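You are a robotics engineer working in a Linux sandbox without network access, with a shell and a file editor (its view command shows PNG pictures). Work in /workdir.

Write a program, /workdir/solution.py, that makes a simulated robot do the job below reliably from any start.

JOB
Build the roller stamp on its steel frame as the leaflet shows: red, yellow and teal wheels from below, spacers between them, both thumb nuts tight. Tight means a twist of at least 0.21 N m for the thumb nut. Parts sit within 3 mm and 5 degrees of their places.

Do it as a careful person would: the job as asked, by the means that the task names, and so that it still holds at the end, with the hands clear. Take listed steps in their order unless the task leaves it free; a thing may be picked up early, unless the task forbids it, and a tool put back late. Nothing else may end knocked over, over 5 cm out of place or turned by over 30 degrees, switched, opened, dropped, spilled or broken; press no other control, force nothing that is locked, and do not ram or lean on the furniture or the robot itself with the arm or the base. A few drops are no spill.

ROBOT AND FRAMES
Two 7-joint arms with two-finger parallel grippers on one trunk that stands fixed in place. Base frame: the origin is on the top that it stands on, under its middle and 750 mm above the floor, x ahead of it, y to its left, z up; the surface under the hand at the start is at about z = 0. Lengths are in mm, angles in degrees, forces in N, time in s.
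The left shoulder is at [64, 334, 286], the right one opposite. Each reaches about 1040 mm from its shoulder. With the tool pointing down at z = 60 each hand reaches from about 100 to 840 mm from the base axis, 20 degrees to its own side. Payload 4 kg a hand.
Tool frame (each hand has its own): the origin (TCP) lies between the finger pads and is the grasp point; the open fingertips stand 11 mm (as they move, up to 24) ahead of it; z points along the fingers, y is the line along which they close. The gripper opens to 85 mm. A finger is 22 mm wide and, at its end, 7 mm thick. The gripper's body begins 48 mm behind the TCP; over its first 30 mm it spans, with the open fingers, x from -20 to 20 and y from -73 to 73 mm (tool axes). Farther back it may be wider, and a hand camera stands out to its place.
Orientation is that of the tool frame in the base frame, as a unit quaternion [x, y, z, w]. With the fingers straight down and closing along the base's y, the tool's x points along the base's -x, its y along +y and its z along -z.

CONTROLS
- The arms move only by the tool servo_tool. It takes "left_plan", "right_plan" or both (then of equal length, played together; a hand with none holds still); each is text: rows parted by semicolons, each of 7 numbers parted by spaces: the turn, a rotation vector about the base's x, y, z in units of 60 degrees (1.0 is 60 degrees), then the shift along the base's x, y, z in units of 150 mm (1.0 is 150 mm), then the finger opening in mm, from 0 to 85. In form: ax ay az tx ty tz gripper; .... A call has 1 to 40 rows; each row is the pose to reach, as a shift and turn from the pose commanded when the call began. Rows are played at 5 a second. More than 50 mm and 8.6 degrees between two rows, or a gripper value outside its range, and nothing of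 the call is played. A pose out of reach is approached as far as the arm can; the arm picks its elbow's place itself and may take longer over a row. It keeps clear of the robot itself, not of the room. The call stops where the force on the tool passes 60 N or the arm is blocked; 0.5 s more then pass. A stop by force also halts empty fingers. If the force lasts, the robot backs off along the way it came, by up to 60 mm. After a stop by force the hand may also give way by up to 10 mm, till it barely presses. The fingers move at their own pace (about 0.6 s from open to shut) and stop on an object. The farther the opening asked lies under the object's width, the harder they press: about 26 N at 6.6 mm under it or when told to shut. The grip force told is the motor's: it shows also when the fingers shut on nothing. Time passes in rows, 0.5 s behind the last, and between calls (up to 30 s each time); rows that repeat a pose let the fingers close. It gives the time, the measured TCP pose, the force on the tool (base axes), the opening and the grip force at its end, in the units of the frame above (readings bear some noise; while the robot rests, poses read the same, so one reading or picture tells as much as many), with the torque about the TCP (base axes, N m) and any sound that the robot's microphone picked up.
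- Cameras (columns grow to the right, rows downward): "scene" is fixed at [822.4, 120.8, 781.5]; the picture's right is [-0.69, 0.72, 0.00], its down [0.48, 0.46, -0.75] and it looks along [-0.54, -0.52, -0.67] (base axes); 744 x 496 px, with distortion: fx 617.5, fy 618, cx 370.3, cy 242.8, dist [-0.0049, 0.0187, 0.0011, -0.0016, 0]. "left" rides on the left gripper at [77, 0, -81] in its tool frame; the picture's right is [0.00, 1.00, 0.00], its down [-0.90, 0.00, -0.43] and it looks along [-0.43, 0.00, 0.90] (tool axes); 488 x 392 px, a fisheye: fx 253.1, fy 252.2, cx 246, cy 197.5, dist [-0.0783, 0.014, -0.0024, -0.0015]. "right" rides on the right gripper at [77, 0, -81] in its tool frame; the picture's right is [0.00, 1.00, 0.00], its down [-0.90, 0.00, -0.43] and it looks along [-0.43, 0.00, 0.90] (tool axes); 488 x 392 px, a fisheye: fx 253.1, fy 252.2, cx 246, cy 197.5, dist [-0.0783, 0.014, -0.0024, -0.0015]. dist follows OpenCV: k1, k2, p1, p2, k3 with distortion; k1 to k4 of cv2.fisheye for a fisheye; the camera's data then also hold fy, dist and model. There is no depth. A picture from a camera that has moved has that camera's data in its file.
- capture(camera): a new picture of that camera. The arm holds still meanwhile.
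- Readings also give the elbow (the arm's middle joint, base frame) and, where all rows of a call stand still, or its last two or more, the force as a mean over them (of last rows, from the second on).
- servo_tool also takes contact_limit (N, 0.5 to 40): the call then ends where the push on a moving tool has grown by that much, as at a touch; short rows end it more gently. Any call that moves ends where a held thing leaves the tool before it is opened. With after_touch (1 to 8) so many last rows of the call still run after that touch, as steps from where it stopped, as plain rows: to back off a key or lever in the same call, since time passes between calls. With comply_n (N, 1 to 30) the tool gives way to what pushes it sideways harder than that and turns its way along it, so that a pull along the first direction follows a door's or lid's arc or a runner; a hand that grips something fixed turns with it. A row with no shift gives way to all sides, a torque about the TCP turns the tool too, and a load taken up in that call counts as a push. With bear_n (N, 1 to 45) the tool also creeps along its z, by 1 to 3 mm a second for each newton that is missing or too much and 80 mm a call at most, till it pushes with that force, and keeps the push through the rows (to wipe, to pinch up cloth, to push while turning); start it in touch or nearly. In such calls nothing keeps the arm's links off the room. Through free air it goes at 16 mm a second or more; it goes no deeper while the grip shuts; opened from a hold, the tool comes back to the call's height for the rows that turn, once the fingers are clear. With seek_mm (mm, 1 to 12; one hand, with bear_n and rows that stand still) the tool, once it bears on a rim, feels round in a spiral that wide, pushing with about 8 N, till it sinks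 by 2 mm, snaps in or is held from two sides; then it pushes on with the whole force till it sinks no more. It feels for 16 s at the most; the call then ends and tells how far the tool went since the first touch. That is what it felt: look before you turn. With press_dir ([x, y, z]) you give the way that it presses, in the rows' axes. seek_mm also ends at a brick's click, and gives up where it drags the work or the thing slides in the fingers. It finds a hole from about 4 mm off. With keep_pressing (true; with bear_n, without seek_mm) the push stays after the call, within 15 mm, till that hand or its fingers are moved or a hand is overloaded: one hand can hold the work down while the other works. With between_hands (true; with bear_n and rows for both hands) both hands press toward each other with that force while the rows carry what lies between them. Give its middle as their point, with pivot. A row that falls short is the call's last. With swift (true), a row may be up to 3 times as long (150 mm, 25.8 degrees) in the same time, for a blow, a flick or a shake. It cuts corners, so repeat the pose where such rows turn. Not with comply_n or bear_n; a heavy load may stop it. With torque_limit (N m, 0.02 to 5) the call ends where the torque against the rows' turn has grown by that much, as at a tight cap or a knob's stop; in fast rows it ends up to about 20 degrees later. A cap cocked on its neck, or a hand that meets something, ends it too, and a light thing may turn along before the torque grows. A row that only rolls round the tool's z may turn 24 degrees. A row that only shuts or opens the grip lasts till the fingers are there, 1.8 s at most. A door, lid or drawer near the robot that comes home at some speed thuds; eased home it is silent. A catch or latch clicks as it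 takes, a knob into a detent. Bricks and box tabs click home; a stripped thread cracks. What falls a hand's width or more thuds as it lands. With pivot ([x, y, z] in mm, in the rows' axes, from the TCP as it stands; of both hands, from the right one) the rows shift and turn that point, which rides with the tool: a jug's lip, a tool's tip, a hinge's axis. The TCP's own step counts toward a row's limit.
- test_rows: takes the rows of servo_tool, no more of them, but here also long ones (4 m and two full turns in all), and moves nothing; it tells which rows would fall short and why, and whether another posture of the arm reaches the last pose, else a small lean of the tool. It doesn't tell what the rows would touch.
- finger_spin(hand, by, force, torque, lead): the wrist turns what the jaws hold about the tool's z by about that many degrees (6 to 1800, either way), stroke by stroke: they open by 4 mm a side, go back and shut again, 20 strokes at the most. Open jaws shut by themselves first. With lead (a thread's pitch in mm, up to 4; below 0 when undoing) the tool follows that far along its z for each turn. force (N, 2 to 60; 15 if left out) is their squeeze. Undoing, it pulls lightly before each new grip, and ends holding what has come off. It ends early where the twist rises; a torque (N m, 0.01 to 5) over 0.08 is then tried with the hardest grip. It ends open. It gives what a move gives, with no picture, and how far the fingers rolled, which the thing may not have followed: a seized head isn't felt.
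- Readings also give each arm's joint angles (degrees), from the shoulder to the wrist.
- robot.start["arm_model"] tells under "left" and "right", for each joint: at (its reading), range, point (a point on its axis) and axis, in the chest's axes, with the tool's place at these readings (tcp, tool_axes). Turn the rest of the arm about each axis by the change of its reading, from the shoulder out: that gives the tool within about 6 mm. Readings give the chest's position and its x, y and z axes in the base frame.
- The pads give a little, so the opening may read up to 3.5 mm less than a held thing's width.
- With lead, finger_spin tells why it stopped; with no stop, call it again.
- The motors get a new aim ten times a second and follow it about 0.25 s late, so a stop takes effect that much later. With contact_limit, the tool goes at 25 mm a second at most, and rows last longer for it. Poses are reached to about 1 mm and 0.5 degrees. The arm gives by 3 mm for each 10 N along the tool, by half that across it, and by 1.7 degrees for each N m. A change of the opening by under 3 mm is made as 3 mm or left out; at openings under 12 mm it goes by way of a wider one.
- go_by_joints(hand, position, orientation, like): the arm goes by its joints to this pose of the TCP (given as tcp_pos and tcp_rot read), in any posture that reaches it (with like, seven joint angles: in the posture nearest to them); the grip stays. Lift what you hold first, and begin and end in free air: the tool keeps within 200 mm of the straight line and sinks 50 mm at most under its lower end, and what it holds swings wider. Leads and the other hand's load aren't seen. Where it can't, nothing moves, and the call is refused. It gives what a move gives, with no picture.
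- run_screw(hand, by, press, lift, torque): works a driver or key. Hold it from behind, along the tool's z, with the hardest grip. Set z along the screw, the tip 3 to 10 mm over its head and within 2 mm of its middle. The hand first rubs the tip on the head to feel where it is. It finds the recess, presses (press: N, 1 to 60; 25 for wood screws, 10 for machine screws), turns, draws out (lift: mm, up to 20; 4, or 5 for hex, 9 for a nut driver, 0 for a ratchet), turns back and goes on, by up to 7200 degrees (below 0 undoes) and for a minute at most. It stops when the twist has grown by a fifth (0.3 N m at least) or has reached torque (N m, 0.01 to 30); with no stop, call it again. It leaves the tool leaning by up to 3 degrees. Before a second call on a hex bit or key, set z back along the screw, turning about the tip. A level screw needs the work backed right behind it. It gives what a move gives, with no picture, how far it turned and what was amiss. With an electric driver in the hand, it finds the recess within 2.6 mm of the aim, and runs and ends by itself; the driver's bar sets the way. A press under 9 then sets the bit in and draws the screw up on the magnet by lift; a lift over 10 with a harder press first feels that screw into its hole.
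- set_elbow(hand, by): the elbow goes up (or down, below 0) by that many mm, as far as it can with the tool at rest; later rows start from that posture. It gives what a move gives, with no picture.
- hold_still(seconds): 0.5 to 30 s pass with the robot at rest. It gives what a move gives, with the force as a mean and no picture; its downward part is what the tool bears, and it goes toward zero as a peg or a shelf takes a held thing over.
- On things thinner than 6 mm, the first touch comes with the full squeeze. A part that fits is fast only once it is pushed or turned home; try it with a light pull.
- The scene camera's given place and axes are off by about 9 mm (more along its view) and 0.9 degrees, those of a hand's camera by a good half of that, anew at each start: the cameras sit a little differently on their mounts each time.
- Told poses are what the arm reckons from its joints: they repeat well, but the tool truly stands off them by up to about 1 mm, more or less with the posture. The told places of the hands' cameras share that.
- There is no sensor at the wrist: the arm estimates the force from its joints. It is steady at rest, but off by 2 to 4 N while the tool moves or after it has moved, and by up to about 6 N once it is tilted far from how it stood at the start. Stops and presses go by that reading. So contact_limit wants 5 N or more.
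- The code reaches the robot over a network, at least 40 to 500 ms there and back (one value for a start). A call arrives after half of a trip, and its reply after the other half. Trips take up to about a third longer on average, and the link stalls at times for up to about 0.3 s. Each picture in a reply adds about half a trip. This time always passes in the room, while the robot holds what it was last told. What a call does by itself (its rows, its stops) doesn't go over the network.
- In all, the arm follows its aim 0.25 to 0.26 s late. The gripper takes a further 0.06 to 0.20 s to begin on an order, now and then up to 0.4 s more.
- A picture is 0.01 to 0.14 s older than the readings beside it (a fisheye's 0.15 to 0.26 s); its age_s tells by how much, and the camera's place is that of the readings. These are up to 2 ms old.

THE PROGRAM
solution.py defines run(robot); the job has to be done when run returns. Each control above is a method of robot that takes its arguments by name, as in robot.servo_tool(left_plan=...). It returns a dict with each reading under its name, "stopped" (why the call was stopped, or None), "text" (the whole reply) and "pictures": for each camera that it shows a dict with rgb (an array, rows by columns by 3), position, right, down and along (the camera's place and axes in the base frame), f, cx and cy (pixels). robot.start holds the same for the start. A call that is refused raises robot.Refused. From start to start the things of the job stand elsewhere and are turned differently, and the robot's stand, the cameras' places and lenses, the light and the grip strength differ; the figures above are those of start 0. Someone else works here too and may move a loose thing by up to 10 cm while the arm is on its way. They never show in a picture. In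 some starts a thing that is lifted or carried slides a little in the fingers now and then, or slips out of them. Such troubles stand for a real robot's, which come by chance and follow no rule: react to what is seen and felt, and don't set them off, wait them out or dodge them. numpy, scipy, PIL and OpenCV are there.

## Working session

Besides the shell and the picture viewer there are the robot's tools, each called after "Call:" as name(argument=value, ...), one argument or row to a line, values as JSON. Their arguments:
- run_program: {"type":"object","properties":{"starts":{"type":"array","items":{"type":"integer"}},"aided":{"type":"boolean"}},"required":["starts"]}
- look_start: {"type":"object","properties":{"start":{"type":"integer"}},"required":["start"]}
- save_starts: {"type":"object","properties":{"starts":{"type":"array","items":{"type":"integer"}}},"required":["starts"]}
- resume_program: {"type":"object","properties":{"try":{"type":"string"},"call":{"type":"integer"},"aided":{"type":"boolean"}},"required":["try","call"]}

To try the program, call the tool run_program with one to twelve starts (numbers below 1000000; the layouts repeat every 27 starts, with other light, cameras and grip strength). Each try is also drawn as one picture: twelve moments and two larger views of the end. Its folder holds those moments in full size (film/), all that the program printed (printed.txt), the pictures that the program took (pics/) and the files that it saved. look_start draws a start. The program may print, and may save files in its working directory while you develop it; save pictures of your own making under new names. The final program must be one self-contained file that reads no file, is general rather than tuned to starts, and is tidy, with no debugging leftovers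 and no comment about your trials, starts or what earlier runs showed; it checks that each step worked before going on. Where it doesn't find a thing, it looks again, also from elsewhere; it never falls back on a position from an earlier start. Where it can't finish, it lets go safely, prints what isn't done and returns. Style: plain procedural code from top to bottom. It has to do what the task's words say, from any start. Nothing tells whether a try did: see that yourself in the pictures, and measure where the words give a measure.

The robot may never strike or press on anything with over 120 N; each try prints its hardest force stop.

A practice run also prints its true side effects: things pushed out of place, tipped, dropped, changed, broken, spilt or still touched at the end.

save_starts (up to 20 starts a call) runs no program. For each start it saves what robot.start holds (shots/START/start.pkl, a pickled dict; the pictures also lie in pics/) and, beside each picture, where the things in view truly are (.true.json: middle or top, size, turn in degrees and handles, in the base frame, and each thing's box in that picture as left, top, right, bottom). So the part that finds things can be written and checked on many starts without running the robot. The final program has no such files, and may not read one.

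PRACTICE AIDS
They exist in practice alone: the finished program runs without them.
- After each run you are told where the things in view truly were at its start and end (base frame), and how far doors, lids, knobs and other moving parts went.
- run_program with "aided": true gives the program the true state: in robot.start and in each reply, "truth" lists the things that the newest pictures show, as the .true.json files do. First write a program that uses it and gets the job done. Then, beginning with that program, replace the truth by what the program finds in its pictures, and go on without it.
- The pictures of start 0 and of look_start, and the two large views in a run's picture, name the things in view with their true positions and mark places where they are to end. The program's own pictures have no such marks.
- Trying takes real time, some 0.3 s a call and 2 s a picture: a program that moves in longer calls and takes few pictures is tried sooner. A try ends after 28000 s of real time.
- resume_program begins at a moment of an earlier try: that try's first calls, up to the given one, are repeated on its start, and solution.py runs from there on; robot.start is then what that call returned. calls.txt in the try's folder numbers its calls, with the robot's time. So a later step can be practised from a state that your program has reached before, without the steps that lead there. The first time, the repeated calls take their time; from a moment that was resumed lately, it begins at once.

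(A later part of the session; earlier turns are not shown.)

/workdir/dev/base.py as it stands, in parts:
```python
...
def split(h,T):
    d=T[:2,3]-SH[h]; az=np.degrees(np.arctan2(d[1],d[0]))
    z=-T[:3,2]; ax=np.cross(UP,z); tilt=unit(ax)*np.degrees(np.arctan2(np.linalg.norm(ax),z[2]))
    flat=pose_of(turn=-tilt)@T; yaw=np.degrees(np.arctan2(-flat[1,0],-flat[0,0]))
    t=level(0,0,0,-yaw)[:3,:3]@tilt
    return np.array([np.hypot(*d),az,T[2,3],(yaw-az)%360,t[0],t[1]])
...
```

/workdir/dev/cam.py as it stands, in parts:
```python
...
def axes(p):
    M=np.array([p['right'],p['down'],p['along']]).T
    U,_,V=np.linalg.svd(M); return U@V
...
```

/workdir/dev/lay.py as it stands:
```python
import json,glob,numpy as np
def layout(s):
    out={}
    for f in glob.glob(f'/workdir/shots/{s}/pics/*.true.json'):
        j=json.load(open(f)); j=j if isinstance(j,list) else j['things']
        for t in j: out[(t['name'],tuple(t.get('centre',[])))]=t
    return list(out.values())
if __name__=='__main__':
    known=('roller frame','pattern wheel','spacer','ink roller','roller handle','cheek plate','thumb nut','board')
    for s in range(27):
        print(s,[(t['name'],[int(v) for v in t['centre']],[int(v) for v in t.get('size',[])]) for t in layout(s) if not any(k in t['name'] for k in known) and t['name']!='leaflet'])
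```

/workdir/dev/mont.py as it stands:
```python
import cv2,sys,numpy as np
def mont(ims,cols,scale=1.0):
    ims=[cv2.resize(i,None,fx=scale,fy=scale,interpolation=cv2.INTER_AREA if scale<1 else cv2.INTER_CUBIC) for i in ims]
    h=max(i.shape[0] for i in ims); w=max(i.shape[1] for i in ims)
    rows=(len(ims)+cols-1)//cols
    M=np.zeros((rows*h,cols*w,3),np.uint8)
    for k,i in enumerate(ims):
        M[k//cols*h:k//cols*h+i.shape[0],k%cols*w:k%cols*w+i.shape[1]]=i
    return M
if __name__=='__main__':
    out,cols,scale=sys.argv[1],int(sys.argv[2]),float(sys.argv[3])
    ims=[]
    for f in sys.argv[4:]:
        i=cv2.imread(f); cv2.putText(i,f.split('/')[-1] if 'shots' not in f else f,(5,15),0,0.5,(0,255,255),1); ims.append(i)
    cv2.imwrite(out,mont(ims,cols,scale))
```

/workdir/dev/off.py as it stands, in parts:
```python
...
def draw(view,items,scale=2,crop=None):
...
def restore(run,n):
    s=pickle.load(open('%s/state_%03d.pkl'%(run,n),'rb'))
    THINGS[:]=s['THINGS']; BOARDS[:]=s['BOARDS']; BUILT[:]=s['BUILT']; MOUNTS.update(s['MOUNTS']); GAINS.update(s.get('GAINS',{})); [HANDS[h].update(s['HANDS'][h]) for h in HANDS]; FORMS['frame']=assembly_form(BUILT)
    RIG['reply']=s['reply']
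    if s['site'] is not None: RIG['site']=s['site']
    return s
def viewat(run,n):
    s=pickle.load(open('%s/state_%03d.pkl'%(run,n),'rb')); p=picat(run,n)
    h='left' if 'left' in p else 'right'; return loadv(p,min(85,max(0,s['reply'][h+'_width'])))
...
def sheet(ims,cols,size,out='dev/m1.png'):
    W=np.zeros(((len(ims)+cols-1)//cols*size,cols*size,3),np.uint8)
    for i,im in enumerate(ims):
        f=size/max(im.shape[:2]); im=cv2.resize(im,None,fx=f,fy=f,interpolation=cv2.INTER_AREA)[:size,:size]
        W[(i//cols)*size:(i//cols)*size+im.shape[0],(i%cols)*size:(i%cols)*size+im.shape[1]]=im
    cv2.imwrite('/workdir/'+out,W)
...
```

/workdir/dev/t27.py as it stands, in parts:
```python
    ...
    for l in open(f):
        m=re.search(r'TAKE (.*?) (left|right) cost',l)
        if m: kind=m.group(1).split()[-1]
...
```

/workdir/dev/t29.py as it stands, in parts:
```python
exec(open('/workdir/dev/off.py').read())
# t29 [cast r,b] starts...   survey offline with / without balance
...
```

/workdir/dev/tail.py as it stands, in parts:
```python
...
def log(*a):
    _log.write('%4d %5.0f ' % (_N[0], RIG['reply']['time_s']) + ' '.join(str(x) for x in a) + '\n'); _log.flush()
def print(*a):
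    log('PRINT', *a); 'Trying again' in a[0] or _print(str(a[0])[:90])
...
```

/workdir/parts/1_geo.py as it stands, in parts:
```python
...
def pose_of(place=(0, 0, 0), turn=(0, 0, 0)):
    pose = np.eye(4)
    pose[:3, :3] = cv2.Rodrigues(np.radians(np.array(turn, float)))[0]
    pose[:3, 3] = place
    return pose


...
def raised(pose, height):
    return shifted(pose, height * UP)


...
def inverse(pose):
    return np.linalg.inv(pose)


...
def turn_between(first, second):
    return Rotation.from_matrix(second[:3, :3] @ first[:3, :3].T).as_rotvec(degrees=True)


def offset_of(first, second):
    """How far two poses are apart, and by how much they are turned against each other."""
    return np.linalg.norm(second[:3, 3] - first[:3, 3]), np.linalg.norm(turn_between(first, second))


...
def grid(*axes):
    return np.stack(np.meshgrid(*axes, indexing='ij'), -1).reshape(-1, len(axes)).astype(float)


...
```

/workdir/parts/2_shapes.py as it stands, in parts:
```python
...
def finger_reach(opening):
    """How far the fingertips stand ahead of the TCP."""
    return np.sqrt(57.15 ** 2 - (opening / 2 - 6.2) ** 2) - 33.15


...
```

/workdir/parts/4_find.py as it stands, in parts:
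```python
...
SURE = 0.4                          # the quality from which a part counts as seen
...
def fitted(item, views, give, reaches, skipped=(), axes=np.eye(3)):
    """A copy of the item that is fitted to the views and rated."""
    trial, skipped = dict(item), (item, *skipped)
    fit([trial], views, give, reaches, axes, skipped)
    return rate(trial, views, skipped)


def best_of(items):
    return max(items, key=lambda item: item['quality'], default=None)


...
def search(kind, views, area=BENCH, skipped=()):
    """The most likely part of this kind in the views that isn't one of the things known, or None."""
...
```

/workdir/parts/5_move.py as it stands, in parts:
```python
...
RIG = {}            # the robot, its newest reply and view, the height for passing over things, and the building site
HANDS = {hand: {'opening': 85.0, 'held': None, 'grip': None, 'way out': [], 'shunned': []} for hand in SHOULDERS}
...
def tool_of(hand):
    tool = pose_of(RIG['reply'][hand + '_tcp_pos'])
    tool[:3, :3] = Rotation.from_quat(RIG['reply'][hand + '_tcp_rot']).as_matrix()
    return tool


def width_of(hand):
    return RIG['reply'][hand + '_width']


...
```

```bash
cd /workdir; cat > dev/t30.py <<'E'
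exec(open('/workdir/dev/off.py').read())
import re,os
cases=[]
for f in sorted(glob.glob('runs/0[345]*/log.txt')):
    L=open(f).read().split('\n'); kind=None
    for i,l in enumerate(L):
        m=re.search(r'TAKE (.*?) (left|right) cost',l)
        if m: kind,hand=m.groups()
        m=re.search(r'firm (\S+) m (\S+) / (\S+)',l)
        if m and kind and (float(m.group(1))>1.0 or float(m.group(2))<0.75*float(m.group(3))):
            nxt=[x for x in L[i+1:i+40] if ' thread ' in x or 'DROP' in x or 'Trying' in x or 'TAKE' in x][:1]
            cases.append((f[:-8],int(l.split()[0]),kind,hand,re.sub(' +',' ',nxt[0][11:])[:22] if nxt else ''))
sel=sys.argv[1].split(',')
for run,n,kind,hand,nxt in cases:
    if not any(s in kind for s in sel) or not os.path.exists('%s/state_%03d.pkl'%(run,n)): continue
    s=restore(run,n); view=viewat(run,n); RIG['view']=view
    part=HANDS[hand]['held']
    if part is None: continue
    tool=tool_of(hand); axes=tool[:3,:3]
    firm = fitted(part, [view], (6, 1, 0, 0, 0, 0), (4, 2.5, 1.3), axes=axes)
    pads = tool @ pose_of((0, 0, finger_reach(width_of(hand)) - 6)); in_pads = inverse(pads) @ part['pose']
    def refit(trial, reaches):
        trial = fitted(trial, [view], (6, 0, 6, 0, 9, 0), reaches, (part,), axes)
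        slide = offset_of(trial['pose'] @ inverse(in_pads), raised(pads, -3))[0]
        return dict(trial, quality=trial['quality'] * np.interp(slide, (6, 14), (1, 0)))
    poses = [raised(pads @ pose_of((x, 0, 0), (0, pitch, 0)) @ in_pads, -drop) for x, drop, pitch in grid((-2, 2), (0, 4, 8), (-20, -10, 0, 10, 20))]
    slid = refit(best_of([refit(dict(part, pose=pose), (5, 3)) for pose in poses]), (3, 2, 1.3))
    d=lambda t:(axes.T@(t['pose']-part['pose'])[:3,3]).round(1)
    print(run[5:].replace('_start','/'),n,kind[-6:],'lean%3.0f'%np.degrees(np.arcsin(tool[2,0])),'m0 %.2f'%part['match'],'firm',d(firm)[:2],'%.2f'%firm['quality'],'slid',d(slid)[[0,2]],'%3.0f°'%(axes.T@turn_between(part['pose'],slid['pose']))[1],'%.2f'%slid['quality'],'r %.2f'%(slid['quality']/max(firm['quality'],.01)),nxt,flush=True)
E
python3 dev/t30.py nut,spacer,wheel,ink 2>&1 | sed 's/  */ /g; s/\[ /[/g'
```

```text
030/67 221 spacer lean-15 m0 0.36 firm [-1.4 -0.1] 0.48 slid [0.6 -2.2] 0° 0.58 r 1.22 TAKE spacer right cost
030/67 247 spacer lean 55 m0 0.55 firm [-1.4 0.5] 0.62 slid [-2.7 1.5] -1° 0.59 r 0.96 TAKE spacer right cost
030/67 808 roller lean 0 m0 0.74 firm [1. -0.4] 0.77 slid [2.3 -1.6] -0° 0.77 r 1.00 thread True [326.5 -
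030/68 221 wheel lean 0 m0 0.56 firm [-0.1 1.1] 0.58 slid [-1.8 1.8] -1° 0.42 r 0.72 thread True [325.5 -
030/68 401 roller lean 39 m0 0.55 firm [-0.5 0.9] 0.75 slid [-1.4 2.4] 1° 0.69 r 0.92 TAKE ink roller right 
030/68 426 roller lean -0 m0 0.78 firm [0.7 1. ] 0.81 slid [-3.2 3.6] -2° 0.40 r 0.49 thread True [326.2 -
030/68 722 mb nut lean 55 m0 0.60 firm [-1.2 -0.1] 0.75 slid [-1.7 0.8] 1° 0.76 r 1.01 TAKE thumb nut right c
030/69 183 spacer lean 0 m0 0.73 firm [0.4 0.5] 0.47 slid [2. -2.] 4° 0.38 r 0.82 thread True [326.9 -
030/69 307 spacer lean 0 m0 0.56 firm [-1.3 -0.5] 0.52 slid [1.6 -4.1] 0° 0.52 r 1.00 thread True [327. -4
030/69 737 mb nut lean 10 m0 0.64 firm [-1.2 -0.4] 0.67 slid [0.4 -2. ] 0° 0.64 r 0.97 thread True [324.9 -
030/70 307 spacer lean 0 m0 0.61 firm [-0.7 0.4] 0.40 slid [-1.1 0.8] -3° 0.36 r 0.90 thread True [324.4 -
030/71 155 spacer lean 0 m0 0.73 firm [0.3 -0.3] 0.42 slid [1.6 -1.9] 3° 0.42 r 0.99 thread True [324.1 -
030/73 129 spacer lean 0 m0 0.75 firm [0.2 0.7] 0.55 slid [-2.3 3.1] -3° 0.34 r 0.62 DROP spacer 3 [308. -
030/73 178 spacer lean 55 m0 0.53 firm [1.1 0.5] 0.39 slid [2.5 -1.8] 10° 0.54 r 1.37 TAKE spacer right cost
030/73 323 spacer lean -0 m0 0.67 firm [-0. 0.2] 0.43 slid [0.7 -1.1] -0° 0.41 r 0.97 thread True [324.5 -
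030/73 384 wheel lean 20 m0 0.67 firm [0.5 -0.4] 0.52 slid [1.5 -0.8] 3° 0.53 r 1.02 thread True [324.7 -
030/74 228 wheel lean 0 m0 0.51 firm [0.4 -1.2] 0.54 slid [-3.1 4.2] 2° 0.47 r 0.88 TAKE yellow wheel left
030/74 255 wheel lean 42 m0 0.60 firm [0.9 -1.4] 0.62 slid [-1.9 4.6] 4° 0.56 r 0.89 thread True [326. -4
030/75 150 wheel lean 0 m0 0.45 firm [-0.9 0.5] 0.56 slid [-1.9 1.1] -1° 0.49 r 0.87 thread True [325.9 -
030/76 158 spacer lean -0 m0 0.78 firm [0.2 0.1] 0.56 slid [1.3 -1.5] 1° 0.56 r 1.01 thread True [315.8 -
030/76 709 mb nut lean 60 m0 0.72 firm [1.3 0.3] 0.67 slid [1.8 -0.6] 1° 0.65 r 0.97 TAKE thumb nut right c
030/77 164 wheel lean 40 m0 0.45 firm [1.2 0.3] 0.49 slid [-1.8 2.9] 2° 0.51 r 1.04 TAKE red wheel right c
030/77 414 spacer lean 0 m0 0.73 firm [0. 0.9] 0.54 slid [4.1 -5.7] 9° 0.21 r 0.40 thread True [324.8 -
031/81 231 roller lean -0 m0 0.78 firm [-1.3 0.5] 0.79 slid [-1.4 -0. ] -0° 0.57 r 0.72 thread True [321.1 -
031/81 387 mb nut lean 0 m0 0.61 firm [-1. 0.8] 0.67 slid [-4.2 3.7] -2° 0.45 r 0.68 thread True [313.9 -
031/82 107 spacer lean -0 m0 0.67 firm [0.8 -0.6] 0.61 slid [2.3 -2. ] 2° 0.46 r 0.76 thread True [326.1 -
031/82 186 spacer lean 0 m0 0.57 firm [-1.7 0.1] 0.38 slid [1. -4.] 0° 0.53 r 1.39 thread True [327.8 -
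031/82 188 spacer lean -0 m0 0.61 firm [-2.6 -0.2] 0.42 slid [0.1 -3.1] 0° 0.62 r 1.48 thread True [327.8 -
031/82 253 roller lean 0 m0 0.65 firm [1.3 0.5] 0.67 slid [3.1 -2.1] -1° 0.62 r 0.92 thread True [325.7 -
031/86 156 wheel lean 0 m0 0.52 firm [1.1 -0.2] 0.57 slid [0.3 0.8] -1° 0.58 r 1.00 thread True [328.6 -
031/86 271 roller lean -0 m0 0.73 firm [1. 0.4] 0.72 slid [2.3 -1.5] -0° 0.70 r 0.97 thread True [330.4 -
031/87 246 roller lean -0 m0 0.79 firm [-1. 0.4] 0.82 slid [-0.6 -0.5] 0° 0.71 r 0.86 thread True [324.8 -
031/88 164 wheel lean -0 m0 0.53 firm [-0.9 0.5] 0.58 slid [-0.1 -0.9] 4° 0.53 r 0.91 thread True [324.2 -
031/88 252 roller lean 0 m0 0.78 firm [0.5 1.2] 0.80 slid [1.9 -2.2] -1° 0.28 r 0.35 thread True [325. -3
031/88 351 mb nut lean -0 m0 0.64 firm [1.2 0.2] 0.68 slid [0.9 0.4] 0° 0.67 r 0.98 thread True [325.1 -
031/89 153 spacer lean -0 m0 0.68 firm [-0.8 -0.6] 0.46 slid [-4.5 4.6] -5° 0.36 r 0.78 thread True [327.4 -
031/89 155 spacer lean 0 m0 0.68 firm [0.1 -0.3] 0.47 slid [0.1 0. ] -2° 0.43 r 0.91 thread True [327.4 -
031/89 258 spacer lean 0 m0 0.53 firm [-1.7 -0.1] 0.29 slid [0.9 -4.4] -2° 0.39 r 1.38 thread True [326.8 -
031/90 132 wheel lean -0 m0 0.46 firm [-1.1 -0.3] 0.54 slid [-1.7 0.7] 3° 0.54 r 0.98 thread True [315.5 -
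031/90 166 spacer lean -0 m0 0.79 firm [-1.2 0.9] 0.53 slid [1.6 -4.4] 9° 0.29 r 0.54 thread True [315.2 -
031/91 225 wheel lean 0 m0 0.56 firm [0.5 -0. ] 0.28 slid [-1.4 4. ] -2° 0.62 r 2.19 thread True [325.8 -
031/92 207 spacer lean 0 m0 0.52 firm [1.1 -0. ] 0.43 slid [2.9 -2.6] 1° 0.45 r 1.06 thread True [324.7 -
031/92 287 roller lean 0 m0 0.71 firm [1. 0.] 0.66 slid [2.2 -1.7] -0° 0.77 r 1.17 thread True [325.9 -
032/100 102 spacer lean -0 m0 0.73 firm [-0.2 -0.2] 0.51 slid [1.2 -1.8] 1° 0.53 r 1.04 thread True [326.1 -
032/100 104 spacer lean 0 m0 0.73 firm [-0. -0.] 0.50 slid [0.9 -1.2] 1° 0.53 r 1.05 thread True [326.1 -
032/100 174 spacer lean -0 m0 0.66 firm [-0.2 -0.1] 0.45 slid [1.1 -1.8] 1° 0.49 r 1.09 thread True [326.8 -
032/100 176 spacer lean -0 m0 0.66 firm [-0.5 -0.2] 0.50 slid [1. -1.9] 1° 0.55 r 1.12 thread True [326.8 -
032/100 404 mb nut lean-20 m0 0.73 firm [-0.6 0.9] 0.79 slid [1.7 -2.9] 1° 0.54 r 0.68 PRINT Trying again: th
032/101 108 spacer lean 0 m0 0.75 firm [-0.9 -0.5] 0.56 slid [-1. 0.] -0° 0.52 r 0.92 thread True [324.4 -
032/101 179 spacer lean -0 m0 0.70 firm [-1. 0.2] 0.53 slid [0. -1.7] 0° 0.55 r 1.05 thread True [323.5 -
032/102 129 spacer lean -0 m0 0.76 firm [0.3 0.6] 0.55 slid [2.8 -3.3] 5° 0.36 r 0.65 thread True [325.6 -
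032/102 131 spacer lean -0 m0 0.76 firm [0.3 0.3] 0.52 slid [0.6 -0.5] 1° 0.45 r 0.87 thread True [325.6 -
032/102 187 spacer lean 0 m0 0.77 firm [0.6 0.4] 0.55 slid [1.7 -1.4] 1° 0.44 r 0.80 thread True [325.9 -
032/102 189 spacer lean 0 m0 0.77 firm [-0.3 0. ] 0.52 slid [0.9 -1.4] 1° 0.53 r 1.02 thread True [325.9 -
032/102 256 roller lean -1 m0 0.74 firm [-1.9 1. ] 0.48 slid [0.6 -2.9] -0° 0.38 r 0.80 thread True [324.9 -
032/103 351 mb nut lean 0 m0 0.65 firm [-1.1 -1.6] 0.64 slid [-5.8 5.7] -5° 0.28 r 0.43 thread True [335.1 -
032/103 434 mb nut lean 61 m0 0.48 firm [-0.5 -2. ] 0.70 slid [1. 0.8] 7° 0.23 r 0.33 thread True [316.5 -
032/89 478 mb nut lean-35 m0 0.52 firm [-1.6 0.2] 0.58 slid [-0.2 -2. ] -3° 0.59 r 1.03 TAKE thumb nut right c
032/89 531 mb nut lean 60 m0 0.58 firm [1.4 0.9] 0.76 slid [-2.6 7.3] 14° 0.45 r 0.60 thread True [325. -2
032/93 159 spacer lean -0 m0 0.78 firm [-1.8 0.2] 0.57 slid [-0.5 -1.6] -1° 0.63 r 1.11 thread True [324. -3
032/93 243 roller lean -0 m0 0.80 firm [1.1 -0.4] 0.74 slid [1.3 -0.8] -1° 0.61 r 0.83 thread True [326.5 -
032/94 244 roller lean -0 m0 0.69 firm [1. 0.4] 0.72 slid [1.6 -0.9] 0° 0.58 r 0.81 thread True [326.6 -
032/94 445 mb nut lean 55 m0 0.67 firm [-1.6 0.5] 0.66 slid [-0.6 -1.4] 0° 0.59 r 0.89 TAKE thumb nut right c
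032/94 496 mb nut lean 55 m0 0.51 firm [-0.1 1.1] 0.50 slid [0.1 0.5] 6° 0.34 r 0.68 DROP thumb nut 3 [294.
032/94 584 mb nut lean 60 m0 0.55 firm [-1.6 1.2] 0.57 slid [-2.8 2.2] 0° 0.26 r 0.46 thread True [324.5 -
032/96 96 wheel lean -0 m0 0.55 firm [1.2 -0.4] 0.56 slid [0.1 1.6] -1° 0.52 r 0.93 thread True [328.4 -
032/96 410 mb nut lean 0 m0 0.60 firm [-0.6 1. ] 0.65 slid [0.3 -1.1] -0° 0.37 r 0.56 TAKE thumb nut right c
032/96 467 mb nut lean 0 m0 0.64 firm [0.7 0.3] 0.35 slid [1.5 -2. ] -7° 0.63 r 1.83 PRINT Trying again: th
032/97 465 mb nut lean 60 m0 0.46 firm [-0.2 1.7] 0.37 slid [-1.9 2.3] 5° 0.23 r 0.62 thread True [324.1 -
032/99 128 spacer lean -0 m0 0.76 firm [-0.6 0.5] 0.54 slid [0.9 -2.2] -1° 0.46 r 0.86 thread True [323.1 -
032/99 157 wheel lean 0 m0 0.52 firm [-1.2 0.6] 0.56 slid [-1.3 0.1] 2° 0.53 r 0.94 thread True [323.3 -
032/99 223 wheel lean -0 m0 0.58 firm [-1. 0.7] 0.59 slid [-1.7 0.6] 1° 0.51 r 0.86 thread True [323.6 -
032/99 433 mb nut lean-35 m0 0.51 firm [1.4 -0.1] 0.57 slid [0.3 1.1] -2° 0.63 r 1.10 PRINT Trying again: th
032/99 494 mb nut lean 60 m0 0.54 firm [-2.2 -1.2] 0.55 slid [-2.6 0.6] 3° 0.32 r 0.58 thread True [326.8 -
033/97 131 spacer lean -0 m0 0.73 firm [0.7 -0. ] 0.01 slid [2.9 5. ] 20° 0.01 r 1.46 thread True [325.6 -
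038/108 119 spacer lean 0 m0 0.80 firm [-0. -0.8] 0.59 slid [2.9 -3.7] 7° 0.37 r 0.62 thread True [316.8 -
038/108 121 spacer lean 0 m0 0.80 firm [-0.3 -0.6] 0.52 slid [1.7 -2.5] 3° 0.43 r 0.83 thread True [316.8 -
038/108 178 spacer lean 0 m0 0.64 firm [-1.4 -0.6] 0.62 slid [0.3 -2.1] 3° 0.53 r 0.85 thread True [316.6 -
038/108 222 wheel lean -0 m0 0.53 firm [-1.1 -0.2] 0.60 slid [-2.4 1.4] -1° 0.61 r 1.02 thread True [316.4 -
038/108 251 roller lean -0 m0 0.71 firm [1.2 -0.8] 0.76 slid [3.2 -2.7] -1° 0.36 r 0.47 thread True [324.5 -
038/108 368 mb nut lean -0 m0 0.63 firm [-0.5 -1. ] 0.67 slid [2.1 -3. ] 2° 0.39 r 0.58 thread True [336.7 -
038/109 106 spacer lean -0 m0 0.79 firm [-0.4 -0.3] 0.55 slid [1.1 -2. ] 1° 0.53 r 0.96 thread True [324.4 -
038/109 108 spacer lean -0 m0 0.79 firm [-0.4 -0.1] 0.50 slid [1.6 -2.5] 1° 0.54 r 1.07 thread True [324.4 -
038/109 194 wheel lean 0 m0 0.49 firm [-1.8 -0.2] 0.56 slid [-1.3 -0.4] 3° 0.60 r 1.08 thread True [324.6 -
038/110 66 wheel lean 0 m0 0.55 firm [-1.3 0.2] 0.57 slid [-1.2 0.2] 2° 0.57 r 0.99 thread True [326.3 -
038/110 100 spacer lean -0 m0 0.75 firm [-1.3 0.1] 0.51 slid [0.3 -2.1] 0° 0.52 r 1.03 thread True [325.3 -
038/110 102 spacer lean -0 m0 0.75 firm [-0.4 0.2] 0.54 slid [0.9 -1.8] 1° 0.54 r 1.01 thread True [325.3 -
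038/110 163 spacer lean 0 m0 0.72 firm [-0.2 0.4] 0.52 slid [0.7 -1.2] 0° 0.45 r 0.87 thread True [326.7 -
038/110 165 spacer lean -0 m0 0.72 firm [-0.4 0.2] 0.53 slid [0.8 -1.7] 0° 0.53 r 1.02 thread True [326.7 -
038/111 113 spacer lean 0 m0 0.61 firm [-0.3 0.4] 0.40 slid [-0. -0.4] 1° 0.36 r 0.91 thread True [324.2 -
038/111 172 spacer lean -0 m0 0.72 firm [0.3 0.5] 0.47 slid [1. -1.2] 1° 0.43 r 0.93 thread True [325.1 -
038/111 174 spacer lean -0 m0 0.72 firm [-0.1 0.2] 0.46 slid [0.4 -0.7] 1° 0.47 r 1.02 thread True [325.1 -
038/113 127 spacer lean 0 m0 0.70 firm [0.9 0.5] 0.46 slid [4.1 -4. ] 5° 0.34 r 0.73 thread True [325.5 -
038/113 129 spacer lean 0 m0 0.70 firm [1.1 0.3] 0.53 slid [3.2 -2.9] 4° 0.52 r 0.98 thread True [325.5 -
038/113 155 wheel lean -0 m0 0.55 firm [1. 0.3] 0.60 slid [0.1 0.6] -2° 0.55 r 0.91 thread True [325.6 -
038/113 191 spacer lean -0 m0 0.76 firm [0.6 0.5] 0.57 slid [2.6 -2.7] 1° 0.60 r 1.05 thread True [325.7 -
038/113 220 wheel lean -0 m0 0.57 firm [0.4 1. ] 0.56 slid [1.4 -1.8] 3° 0.44 r 0.78 thread True [325. -3
038/113 372 mb nut lean-35 m0 0.49 firm [-1.4 0. ] 0.26 slid [1.6 2.5] -3° 0.69 r 2.67 TAKE thumb nut left co
038/113 428 mb nut lean-35 m0 0.53 firm [0.8 -1.1] 0.46 slid [2.9 -2.7] 4° 0.31 r 0.66 TAKE thumb nut left co
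038/113 454 mb nut lean -0 m0 0.77 firm [0.7 -1.4] 0.82 slid [4.6 -5.1] -2° 0.24 r 0.29 PRINT Trying again: a 
038/113 492 mb nut lean 60 m0 0.62 firm [-1.5 1.3] 0.63 slid [-6.4 9.2] 15° 0.26 r 0.42 thread True [326.5 -
038/113 523 mb nut lean -0 m0 0.62 firm [0.8 0.8] 0.63 slid [2.9 -2.5] 2° 0.44 r 0.70 thread True [326.1 -
038/114 127 spacer lean 1 m0 0.72 firm [0.2 0.8] 0.48 slid [-0.6 0.4] 4° 0.33 r 0.68 thread True [324.8 -
038/114 129 spacer lean -0 m0 0.72 firm [0.5 0.5] 0.50 slid [2.2 -2.7] 5° 0.41 r 0.82 thread True [324.8 -
038/114 187 spacer lean 1 m0 0.71 firm [-1.8 0.1] 0.38 slid [0.7 -3.9] 0° 0.46 r 1.20 thread True [324.9 -
038/115 129 spacer lean -0 m0 0.72 firm [1.2 -0. ] 0.50 slid [2.8 -1.9] 2° 0.52 r 1.03 thread True [322.5 -
038/115 195 spacer lean 0 m0 0.59 firm [1. -0.2] 0.59 slid [1.6 -0.8] 0° 0.57 r 0.97 thread True [322.5 -
038/115 259 roller lean -0 m0 0.82 firm [1. 0.4] 0.81 slid [1.4 -0.6] -0° 0.62 r 0.77 thread True [323.3 -
038/117 166 spacer lean -0 m0 0.68 firm [-0.1 -1.1] 0.64 slid [3.4 -4.8] 6° 0.28 r 0.43 thread True [314.8 -
Traceback (most recent call last):
 File "/workdir/dev/t30.py", line 16, in <module>
 s=restore(run,n); view=viewat(run,n); RIG['view']=view
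 ~~~~~~^^^^^^^
 File "<string>", line 45, in viewat
 File "<string>", line 50, in picat
IndexError: list index out of range
```

```bash
cd /workdir; sed -i 's/float(m.group(1))>1.0 or float(m.group(2))<0.75\*float(m.group(3))/float(m.group(1))>1.75/; s#runs/0\[345\]\*#runs/0[45]*#' dev/t30.py; sed -i 's/^    s=restore(run,n); view=viewat(run,n); RIG\[.view.\]=view/    try: s=restore(run,n); view=viewat(run,n); RIG["view"]=view\n    except Exception: continue/' dev/t30.py; python3 dev/t30.py nut,spacer,wheel,ink 2>&1 | sed 's/  */ /g; s/\[ /[/g'; grep -n "def fitted" -A12 parts/4_find.py
```

```text
044/135 111 spacer lean 0 m0 0.71 firm [-1.8 0.4] 0.36 slid [2.2 -5.6] 1° 0.34 r 0.93 thread True [311.9 -
045/147 107 spacer lean -0 m0 0.70 firm [-2.9 0.7] 0.36 slid [-2.9 0.4] -3° 0.26 r 0.73 thread True [323.4 -
056/154 342 mb nut lean 0 m0 0.67 firm [2.2 0.6] 0.66 slid [-0.7 3.9] -2° 0.62 r 0.94 thread False [325.9 
056/154 439 mb nut lean 0 m0 0.64 firm [1.9 -0.2] 0.60 slid [-1.9 5. ] -2° 0.80 r 1.34 TAKE thumb nut right c
147:def fitted(item, views, give, reaches, skipped=(), axes=np.eye(3)):
148-    """A copy of the item that is fitted to the views and rated."""
149-    trial, skipped = dict(item), (item, *skipped)
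150-    fit([trial], views, give, reaches, axes, skipped)
151-    return rate(trial, views, skipped)
152-
153-
154-def best_of(items):
155-    return max(items, key=lambda item: item['quality'], default=None)
156-
157-
158-def known(kind):
159-    return [thing for thing in THINGS if thing['kind'] == kind]
```

```bash
cd /workdir; cat > dev/t31.py <<'E'
exec(open('/workdir/dev/off.py').read())
import re,os
cases=[]
for f in sorted(glob.glob('runs/0[345]*/log.txt')):
    L=open(f).read().split('\n'); kind=None
    for i,l in enumerate(L):
        m=re.search(r'TAKE (.*?) (left|right) cost',l)
        if m: kind,hand=m.groups()
        m=re.search(r'firm (\S+) m (\S+) / (\S+)',l)
        if m and kind and (float(m.group(1))>1.4 or float(m.group(2))<0.6*float(m.group(3))):
            nxt=[x for x in L[i+1:i+60] if ' thread ' in x or 'DROP' in x or 'Trying' in x or 'TAKE' in x][:1]
            cases.append((f[:-8],int(l.split()[0]),kind,hand,re.sub(' +',' ',nxt[0][11:])[:13] if nxt else ''))
N=0
for run,n,kind,hand,nxt in cases:
    try: s=restore(run,n); view=viewat(run,n); RIG['view']=view
    except Exception: continue
    part=HANDS[hand]['held']
    if part is None: continue
    N+=1
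    tool=tool_of(hand); axes=tool[:3,:3]
    firm = fitted(part, [view], (6, 1, 0, 0, 0, 0), (4, 2.5, 1.3), axes=axes)
    pads = tool @ pose_of((0, 0, finger_reach(width_of(hand)) - 6)); in_pads = inverse(pads) @ part['pose']
    res=[]
    for gy in (0,1):
        def refit(trial, reaches,gy):
            trial = fitted(trial, [view], (6, gy, 6, 0, 9, 0), reaches, (part,), axes)
            slide = offset_of(trial['pose'] @ inverse(in_pads), raised(pads, -3))[0]
            return dict(trial, quality=trial['quality'] * np.interp(slide, (6, 14), (1, 0)))
        poses = [raised(pads @ pose_of((x, 0, 0), (0, pitch, 0)) @ in_pads, -drop) for x, drop, pitch in grid((-2, 2), (0, 4, 8), (-20, -10, 0, 10, 20))]
        res.append(refit(best_of([refit(dict(part, pose=pose), (5, 3),gy) for pose in poses]), (3, 2, 1.3),gy))
    d=lambda t:(axes.T@(t['pose']-part['pose'])[:3,3]).round(1)
    ch=[r if r['quality']>1.2*firm['quality'] else firm for r in res]
    if offset_of(ch[0]['pose'],ch[1]['pose'])[0]>1.3 and max(c['quality'] for c in ch)>0.7*SURE:
        print(run[5:].replace('_start','/'),n,kind[-6:],'lean%3.0f'%np.degrees(np.arcsin(tool[2,0])),'firm',d(firm)[:2],'%.2f'%firm['quality'],*[('|',d(r),'%.0f°'%(axes.T@turn_between(part['pose'],r['pose']))[1],'%.2f'%r['quality']) for r in res][1],'was %.2f'%res[0]['quality'],d(ch[0]),nxt,flush=True)
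print(N)
E
time python3 dev/t31.py 2>&1 | sed 's/  */ /g; s/\[ /[/g'
```

```text
030/67 73 frame lean -0 firm [1.8 -0.1] 0.50 | [4.5 -0.4 4.6] 8° 0.71 was 0.64 [3.4 -0. 2.4] TAKE red whee
030/69 307 spacer lean 0 firm [-1.3 -0.5] 0.52 | [0.8 -0.4 -3.2] -1° 0.68 was 0.52 [-1.3 -0.5 -0. ] thread True 
030/69 529 handle lean 55 firm [-1.9 0.3] 0.71 | [-0.2 0.6 -1.9] 0° 0.90 was 0.79 [-1.9 0.3 -0. ] TAKE handle r
030/74 255 wheel lean 42 firm [0.9 -1.4] 0.62 | [-0.4 -1.1 2.9] 6° 0.87 was 0.56 [0.9 -1.4 -0. ] thread True 
031/83 43 frame lean 15 firm [1.5 -0.8] 0.56 | [1.8 -0.5 2.7] 3° 0.76 was 0.61 [1.5 -0.8 0. ] TAKE red whee
031/90 44 frame lean 30 firm [-0.7 0.2] 0.43 | [-0.2 -1. 4.9] 2° 0.82 was 0.74 [0.9 -0. 2. ] TAKE red whee
032/102 256 roller lean -1 firm [-1.9 1. ] 0.48 | [0.8 0.9 -3. ] 0° 0.77 was 0.38 [-1.9 1. -0. ] thread True 
032/94 44 frame lean 15 firm [-0.8 0.3] 0.16 | [6. 1.4 2.9] 7° 0.71 was 0.53 [5.1 -0.1 9.1] TAKE red whee
032/97 465 mb nut lean 60 firm [-0.2 1.7] 0.37 | [1.9 2.1 -3.3] 1° 0.62 was 0.23 [-0.2 1.7 -0. ] thread True 
038/114 187 spacer lean 1 firm [-1.8 0.1] 0.38 | [0.9 0.2 -4.2] 0° 0.45 was 0.46 [0.7 0. -3.9] thread True 
038/115 290 handle lean 0 firm [-1. 0.8] 0.24 | [-1.1 0.6 9.1] 2° 0.68 was 0.52 [-0.3 0. 7.9] thread True 
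043/122 44 frame lean 15 firm [0.6 0.5] 0.33 | [0.5 2.2 1.7] 3° 0.57 was 0.44 [3.2 0. 0.4] TAKE red whee
043/126 72 frame lean 15 firm [0.1 -0.3] 0.51 | [3.2 -0.4 3.4] 3° 0.68 was 0.66 [3.6 0. 2.2] TAKE red whee
044/122 45 frame lean 15 firm [0.7 -0.2] 0.39 | [0.2 2.3 1. ] 3° 0.57 was 0.42 [0.7 -0.2 -0. ] TAKE red whee
044/140 66 frame lean 30 firm [-1.4 -0.1] 0.18 | [3.6 0.5 8.6] 8° 0.78 was 0.71 [3.1 0. 10.1] TAKE red whee
045/146 71 frame lean 15 firm [1.4 0.7] 0.59 | [2.3 0.8 3.5] 3° 0.86 was 0.58 [1.4 0.7 0. ] TAKE red whee
045/147 105 spacer lean 0 firm [1.1 -0.2] 0.13 | [0.7 1.6 -5. ] 1° 0.41 was 0.23 [4. 0. 6.6] thread True 
045/147 107 spacer lean -0 firm [-2.9 0.7] 0.36 | [0.8 1.4 -4.5] 0° 0.45 was 0.26 [-2.9 0.7 -0. ] thread True 
045/150 302 handle lean 55 firm [-1.3 1. ] 0.68 | [0.4 1.2 -1.9] 0° 0.84 was 0.65 [-1.3 1. -0. ] TAKE handle l
045/151 67 frame lean 15 firm [-1.6 0.1] 0.36 | [4.6 -0.8 3.4] 6° 0.63 was 0.48 [3.4 -0. 3.4] TAKE red whee
055/1094 44 frame lean 15 firm [1.8 0.5] 0.27 | [3. 1.4 2.4] 4° 0.49 was 0.47 [5.7 0. 0.5] TAKE red whee
056/159 131 frame lean 30 firm [-1.4 0.7] 0.10 | [20.5 -0.9 13.1] 23° 0.35 was 0.31 [21.2 -0. 10. ] TAKE red whee
056/162 285 handle lean -0 firm [2. -0.6] 0.58 | [1.2 -0.6 2.2] 0° 0.82 was 0.45 [2. -0.6 0. ] thread True 
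117
real	0m22.315s
user	0m21.954s
sys	0m0.299s
```

```bash
cd /workdir; cat > dev/t32.py <<'E'
exec(open('/workdir/dev/off.py').read())
run='runs/056_start154'; hand='right'; ims=[]
for n in (342,344,374,376,405,439):
    s=restore(run,n); view=viewat(run,n); RIG['view']=view
    part=HANDS[hand]['held']
    tool=tool_of(hand); axes=tool[:3,:3]
    firm = fitted(part, [view], (6, 1, 0, 0, 0, 0), (4, 2.5, 1.3), axes=axes)
    pads = tool @ pose_of((0, 0, finger_reach(width_of(hand)) - 6)); in_pads = inverse(pads) @ part['pose']
    def refit(trial, reaches):
        trial = fitted(trial, [view], (6, 1, 6, 0, 9, 0), reaches, (part,), axes)
        slide = offset_of(trial['pose'] @ inverse(in_pads), raised(pads, -4.5))[0]
        return dict(trial, quality=trial['quality'] * np.interp(slide, (6, 14), (1, 0)))
    poses = [raised(pads @ pose_of((x, 0, 0), (0, pitch, 0)) @ in_pads, -drop) for x, drop, pitch in grid((-2, 2), (0, 4, 8), (-20, -10, 0, 10, 20))]
    r=refit(best_of([refit(dict(part, pose=pose), (5, 3)) for pose in poses]), (3, 2, 1.3))
    d=lambda t:(axes.T@(t['pose']-part['pose'])[:3,3]).round(1)
    print(n,d(firm),firm['quality'].round(2),d(r),r['quality'].round(2),(axes.T@turn_between(part['pose'],r['pose']))[1].round())
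    if n in (342,439): ims+=[draw(view,[firm],4,400),draw(view,[r],4,400)]
sheet(ims,4,330)
E
python3 dev/t32.py
```

```text
342 [2.2 0.6 0. ] 0.66 [0.  0.4 2.9] 0.68 -2.0
344 [0.1 0.2 0. ] 0.63 [-2.5  0.   3.7] 0.75 -0.0
374 [ 0.1 -0.7  0. ] 0.61 [-2.  -0.7  2.1] 0.8 -5.0
376 [ 0.1 -0.1 -0. ] 0.62 [-1.5 -0.1  1.4] 0.73 -4.0
405 [-0.3 -0.3  0. ] 0.6 [-2.7 -0.4  2.5] 0.81 -5.0
439 [ 1.9 -0.2  0. ] 0.6 [-1.8 -0.2  4.8] 0.82 -2.0
```

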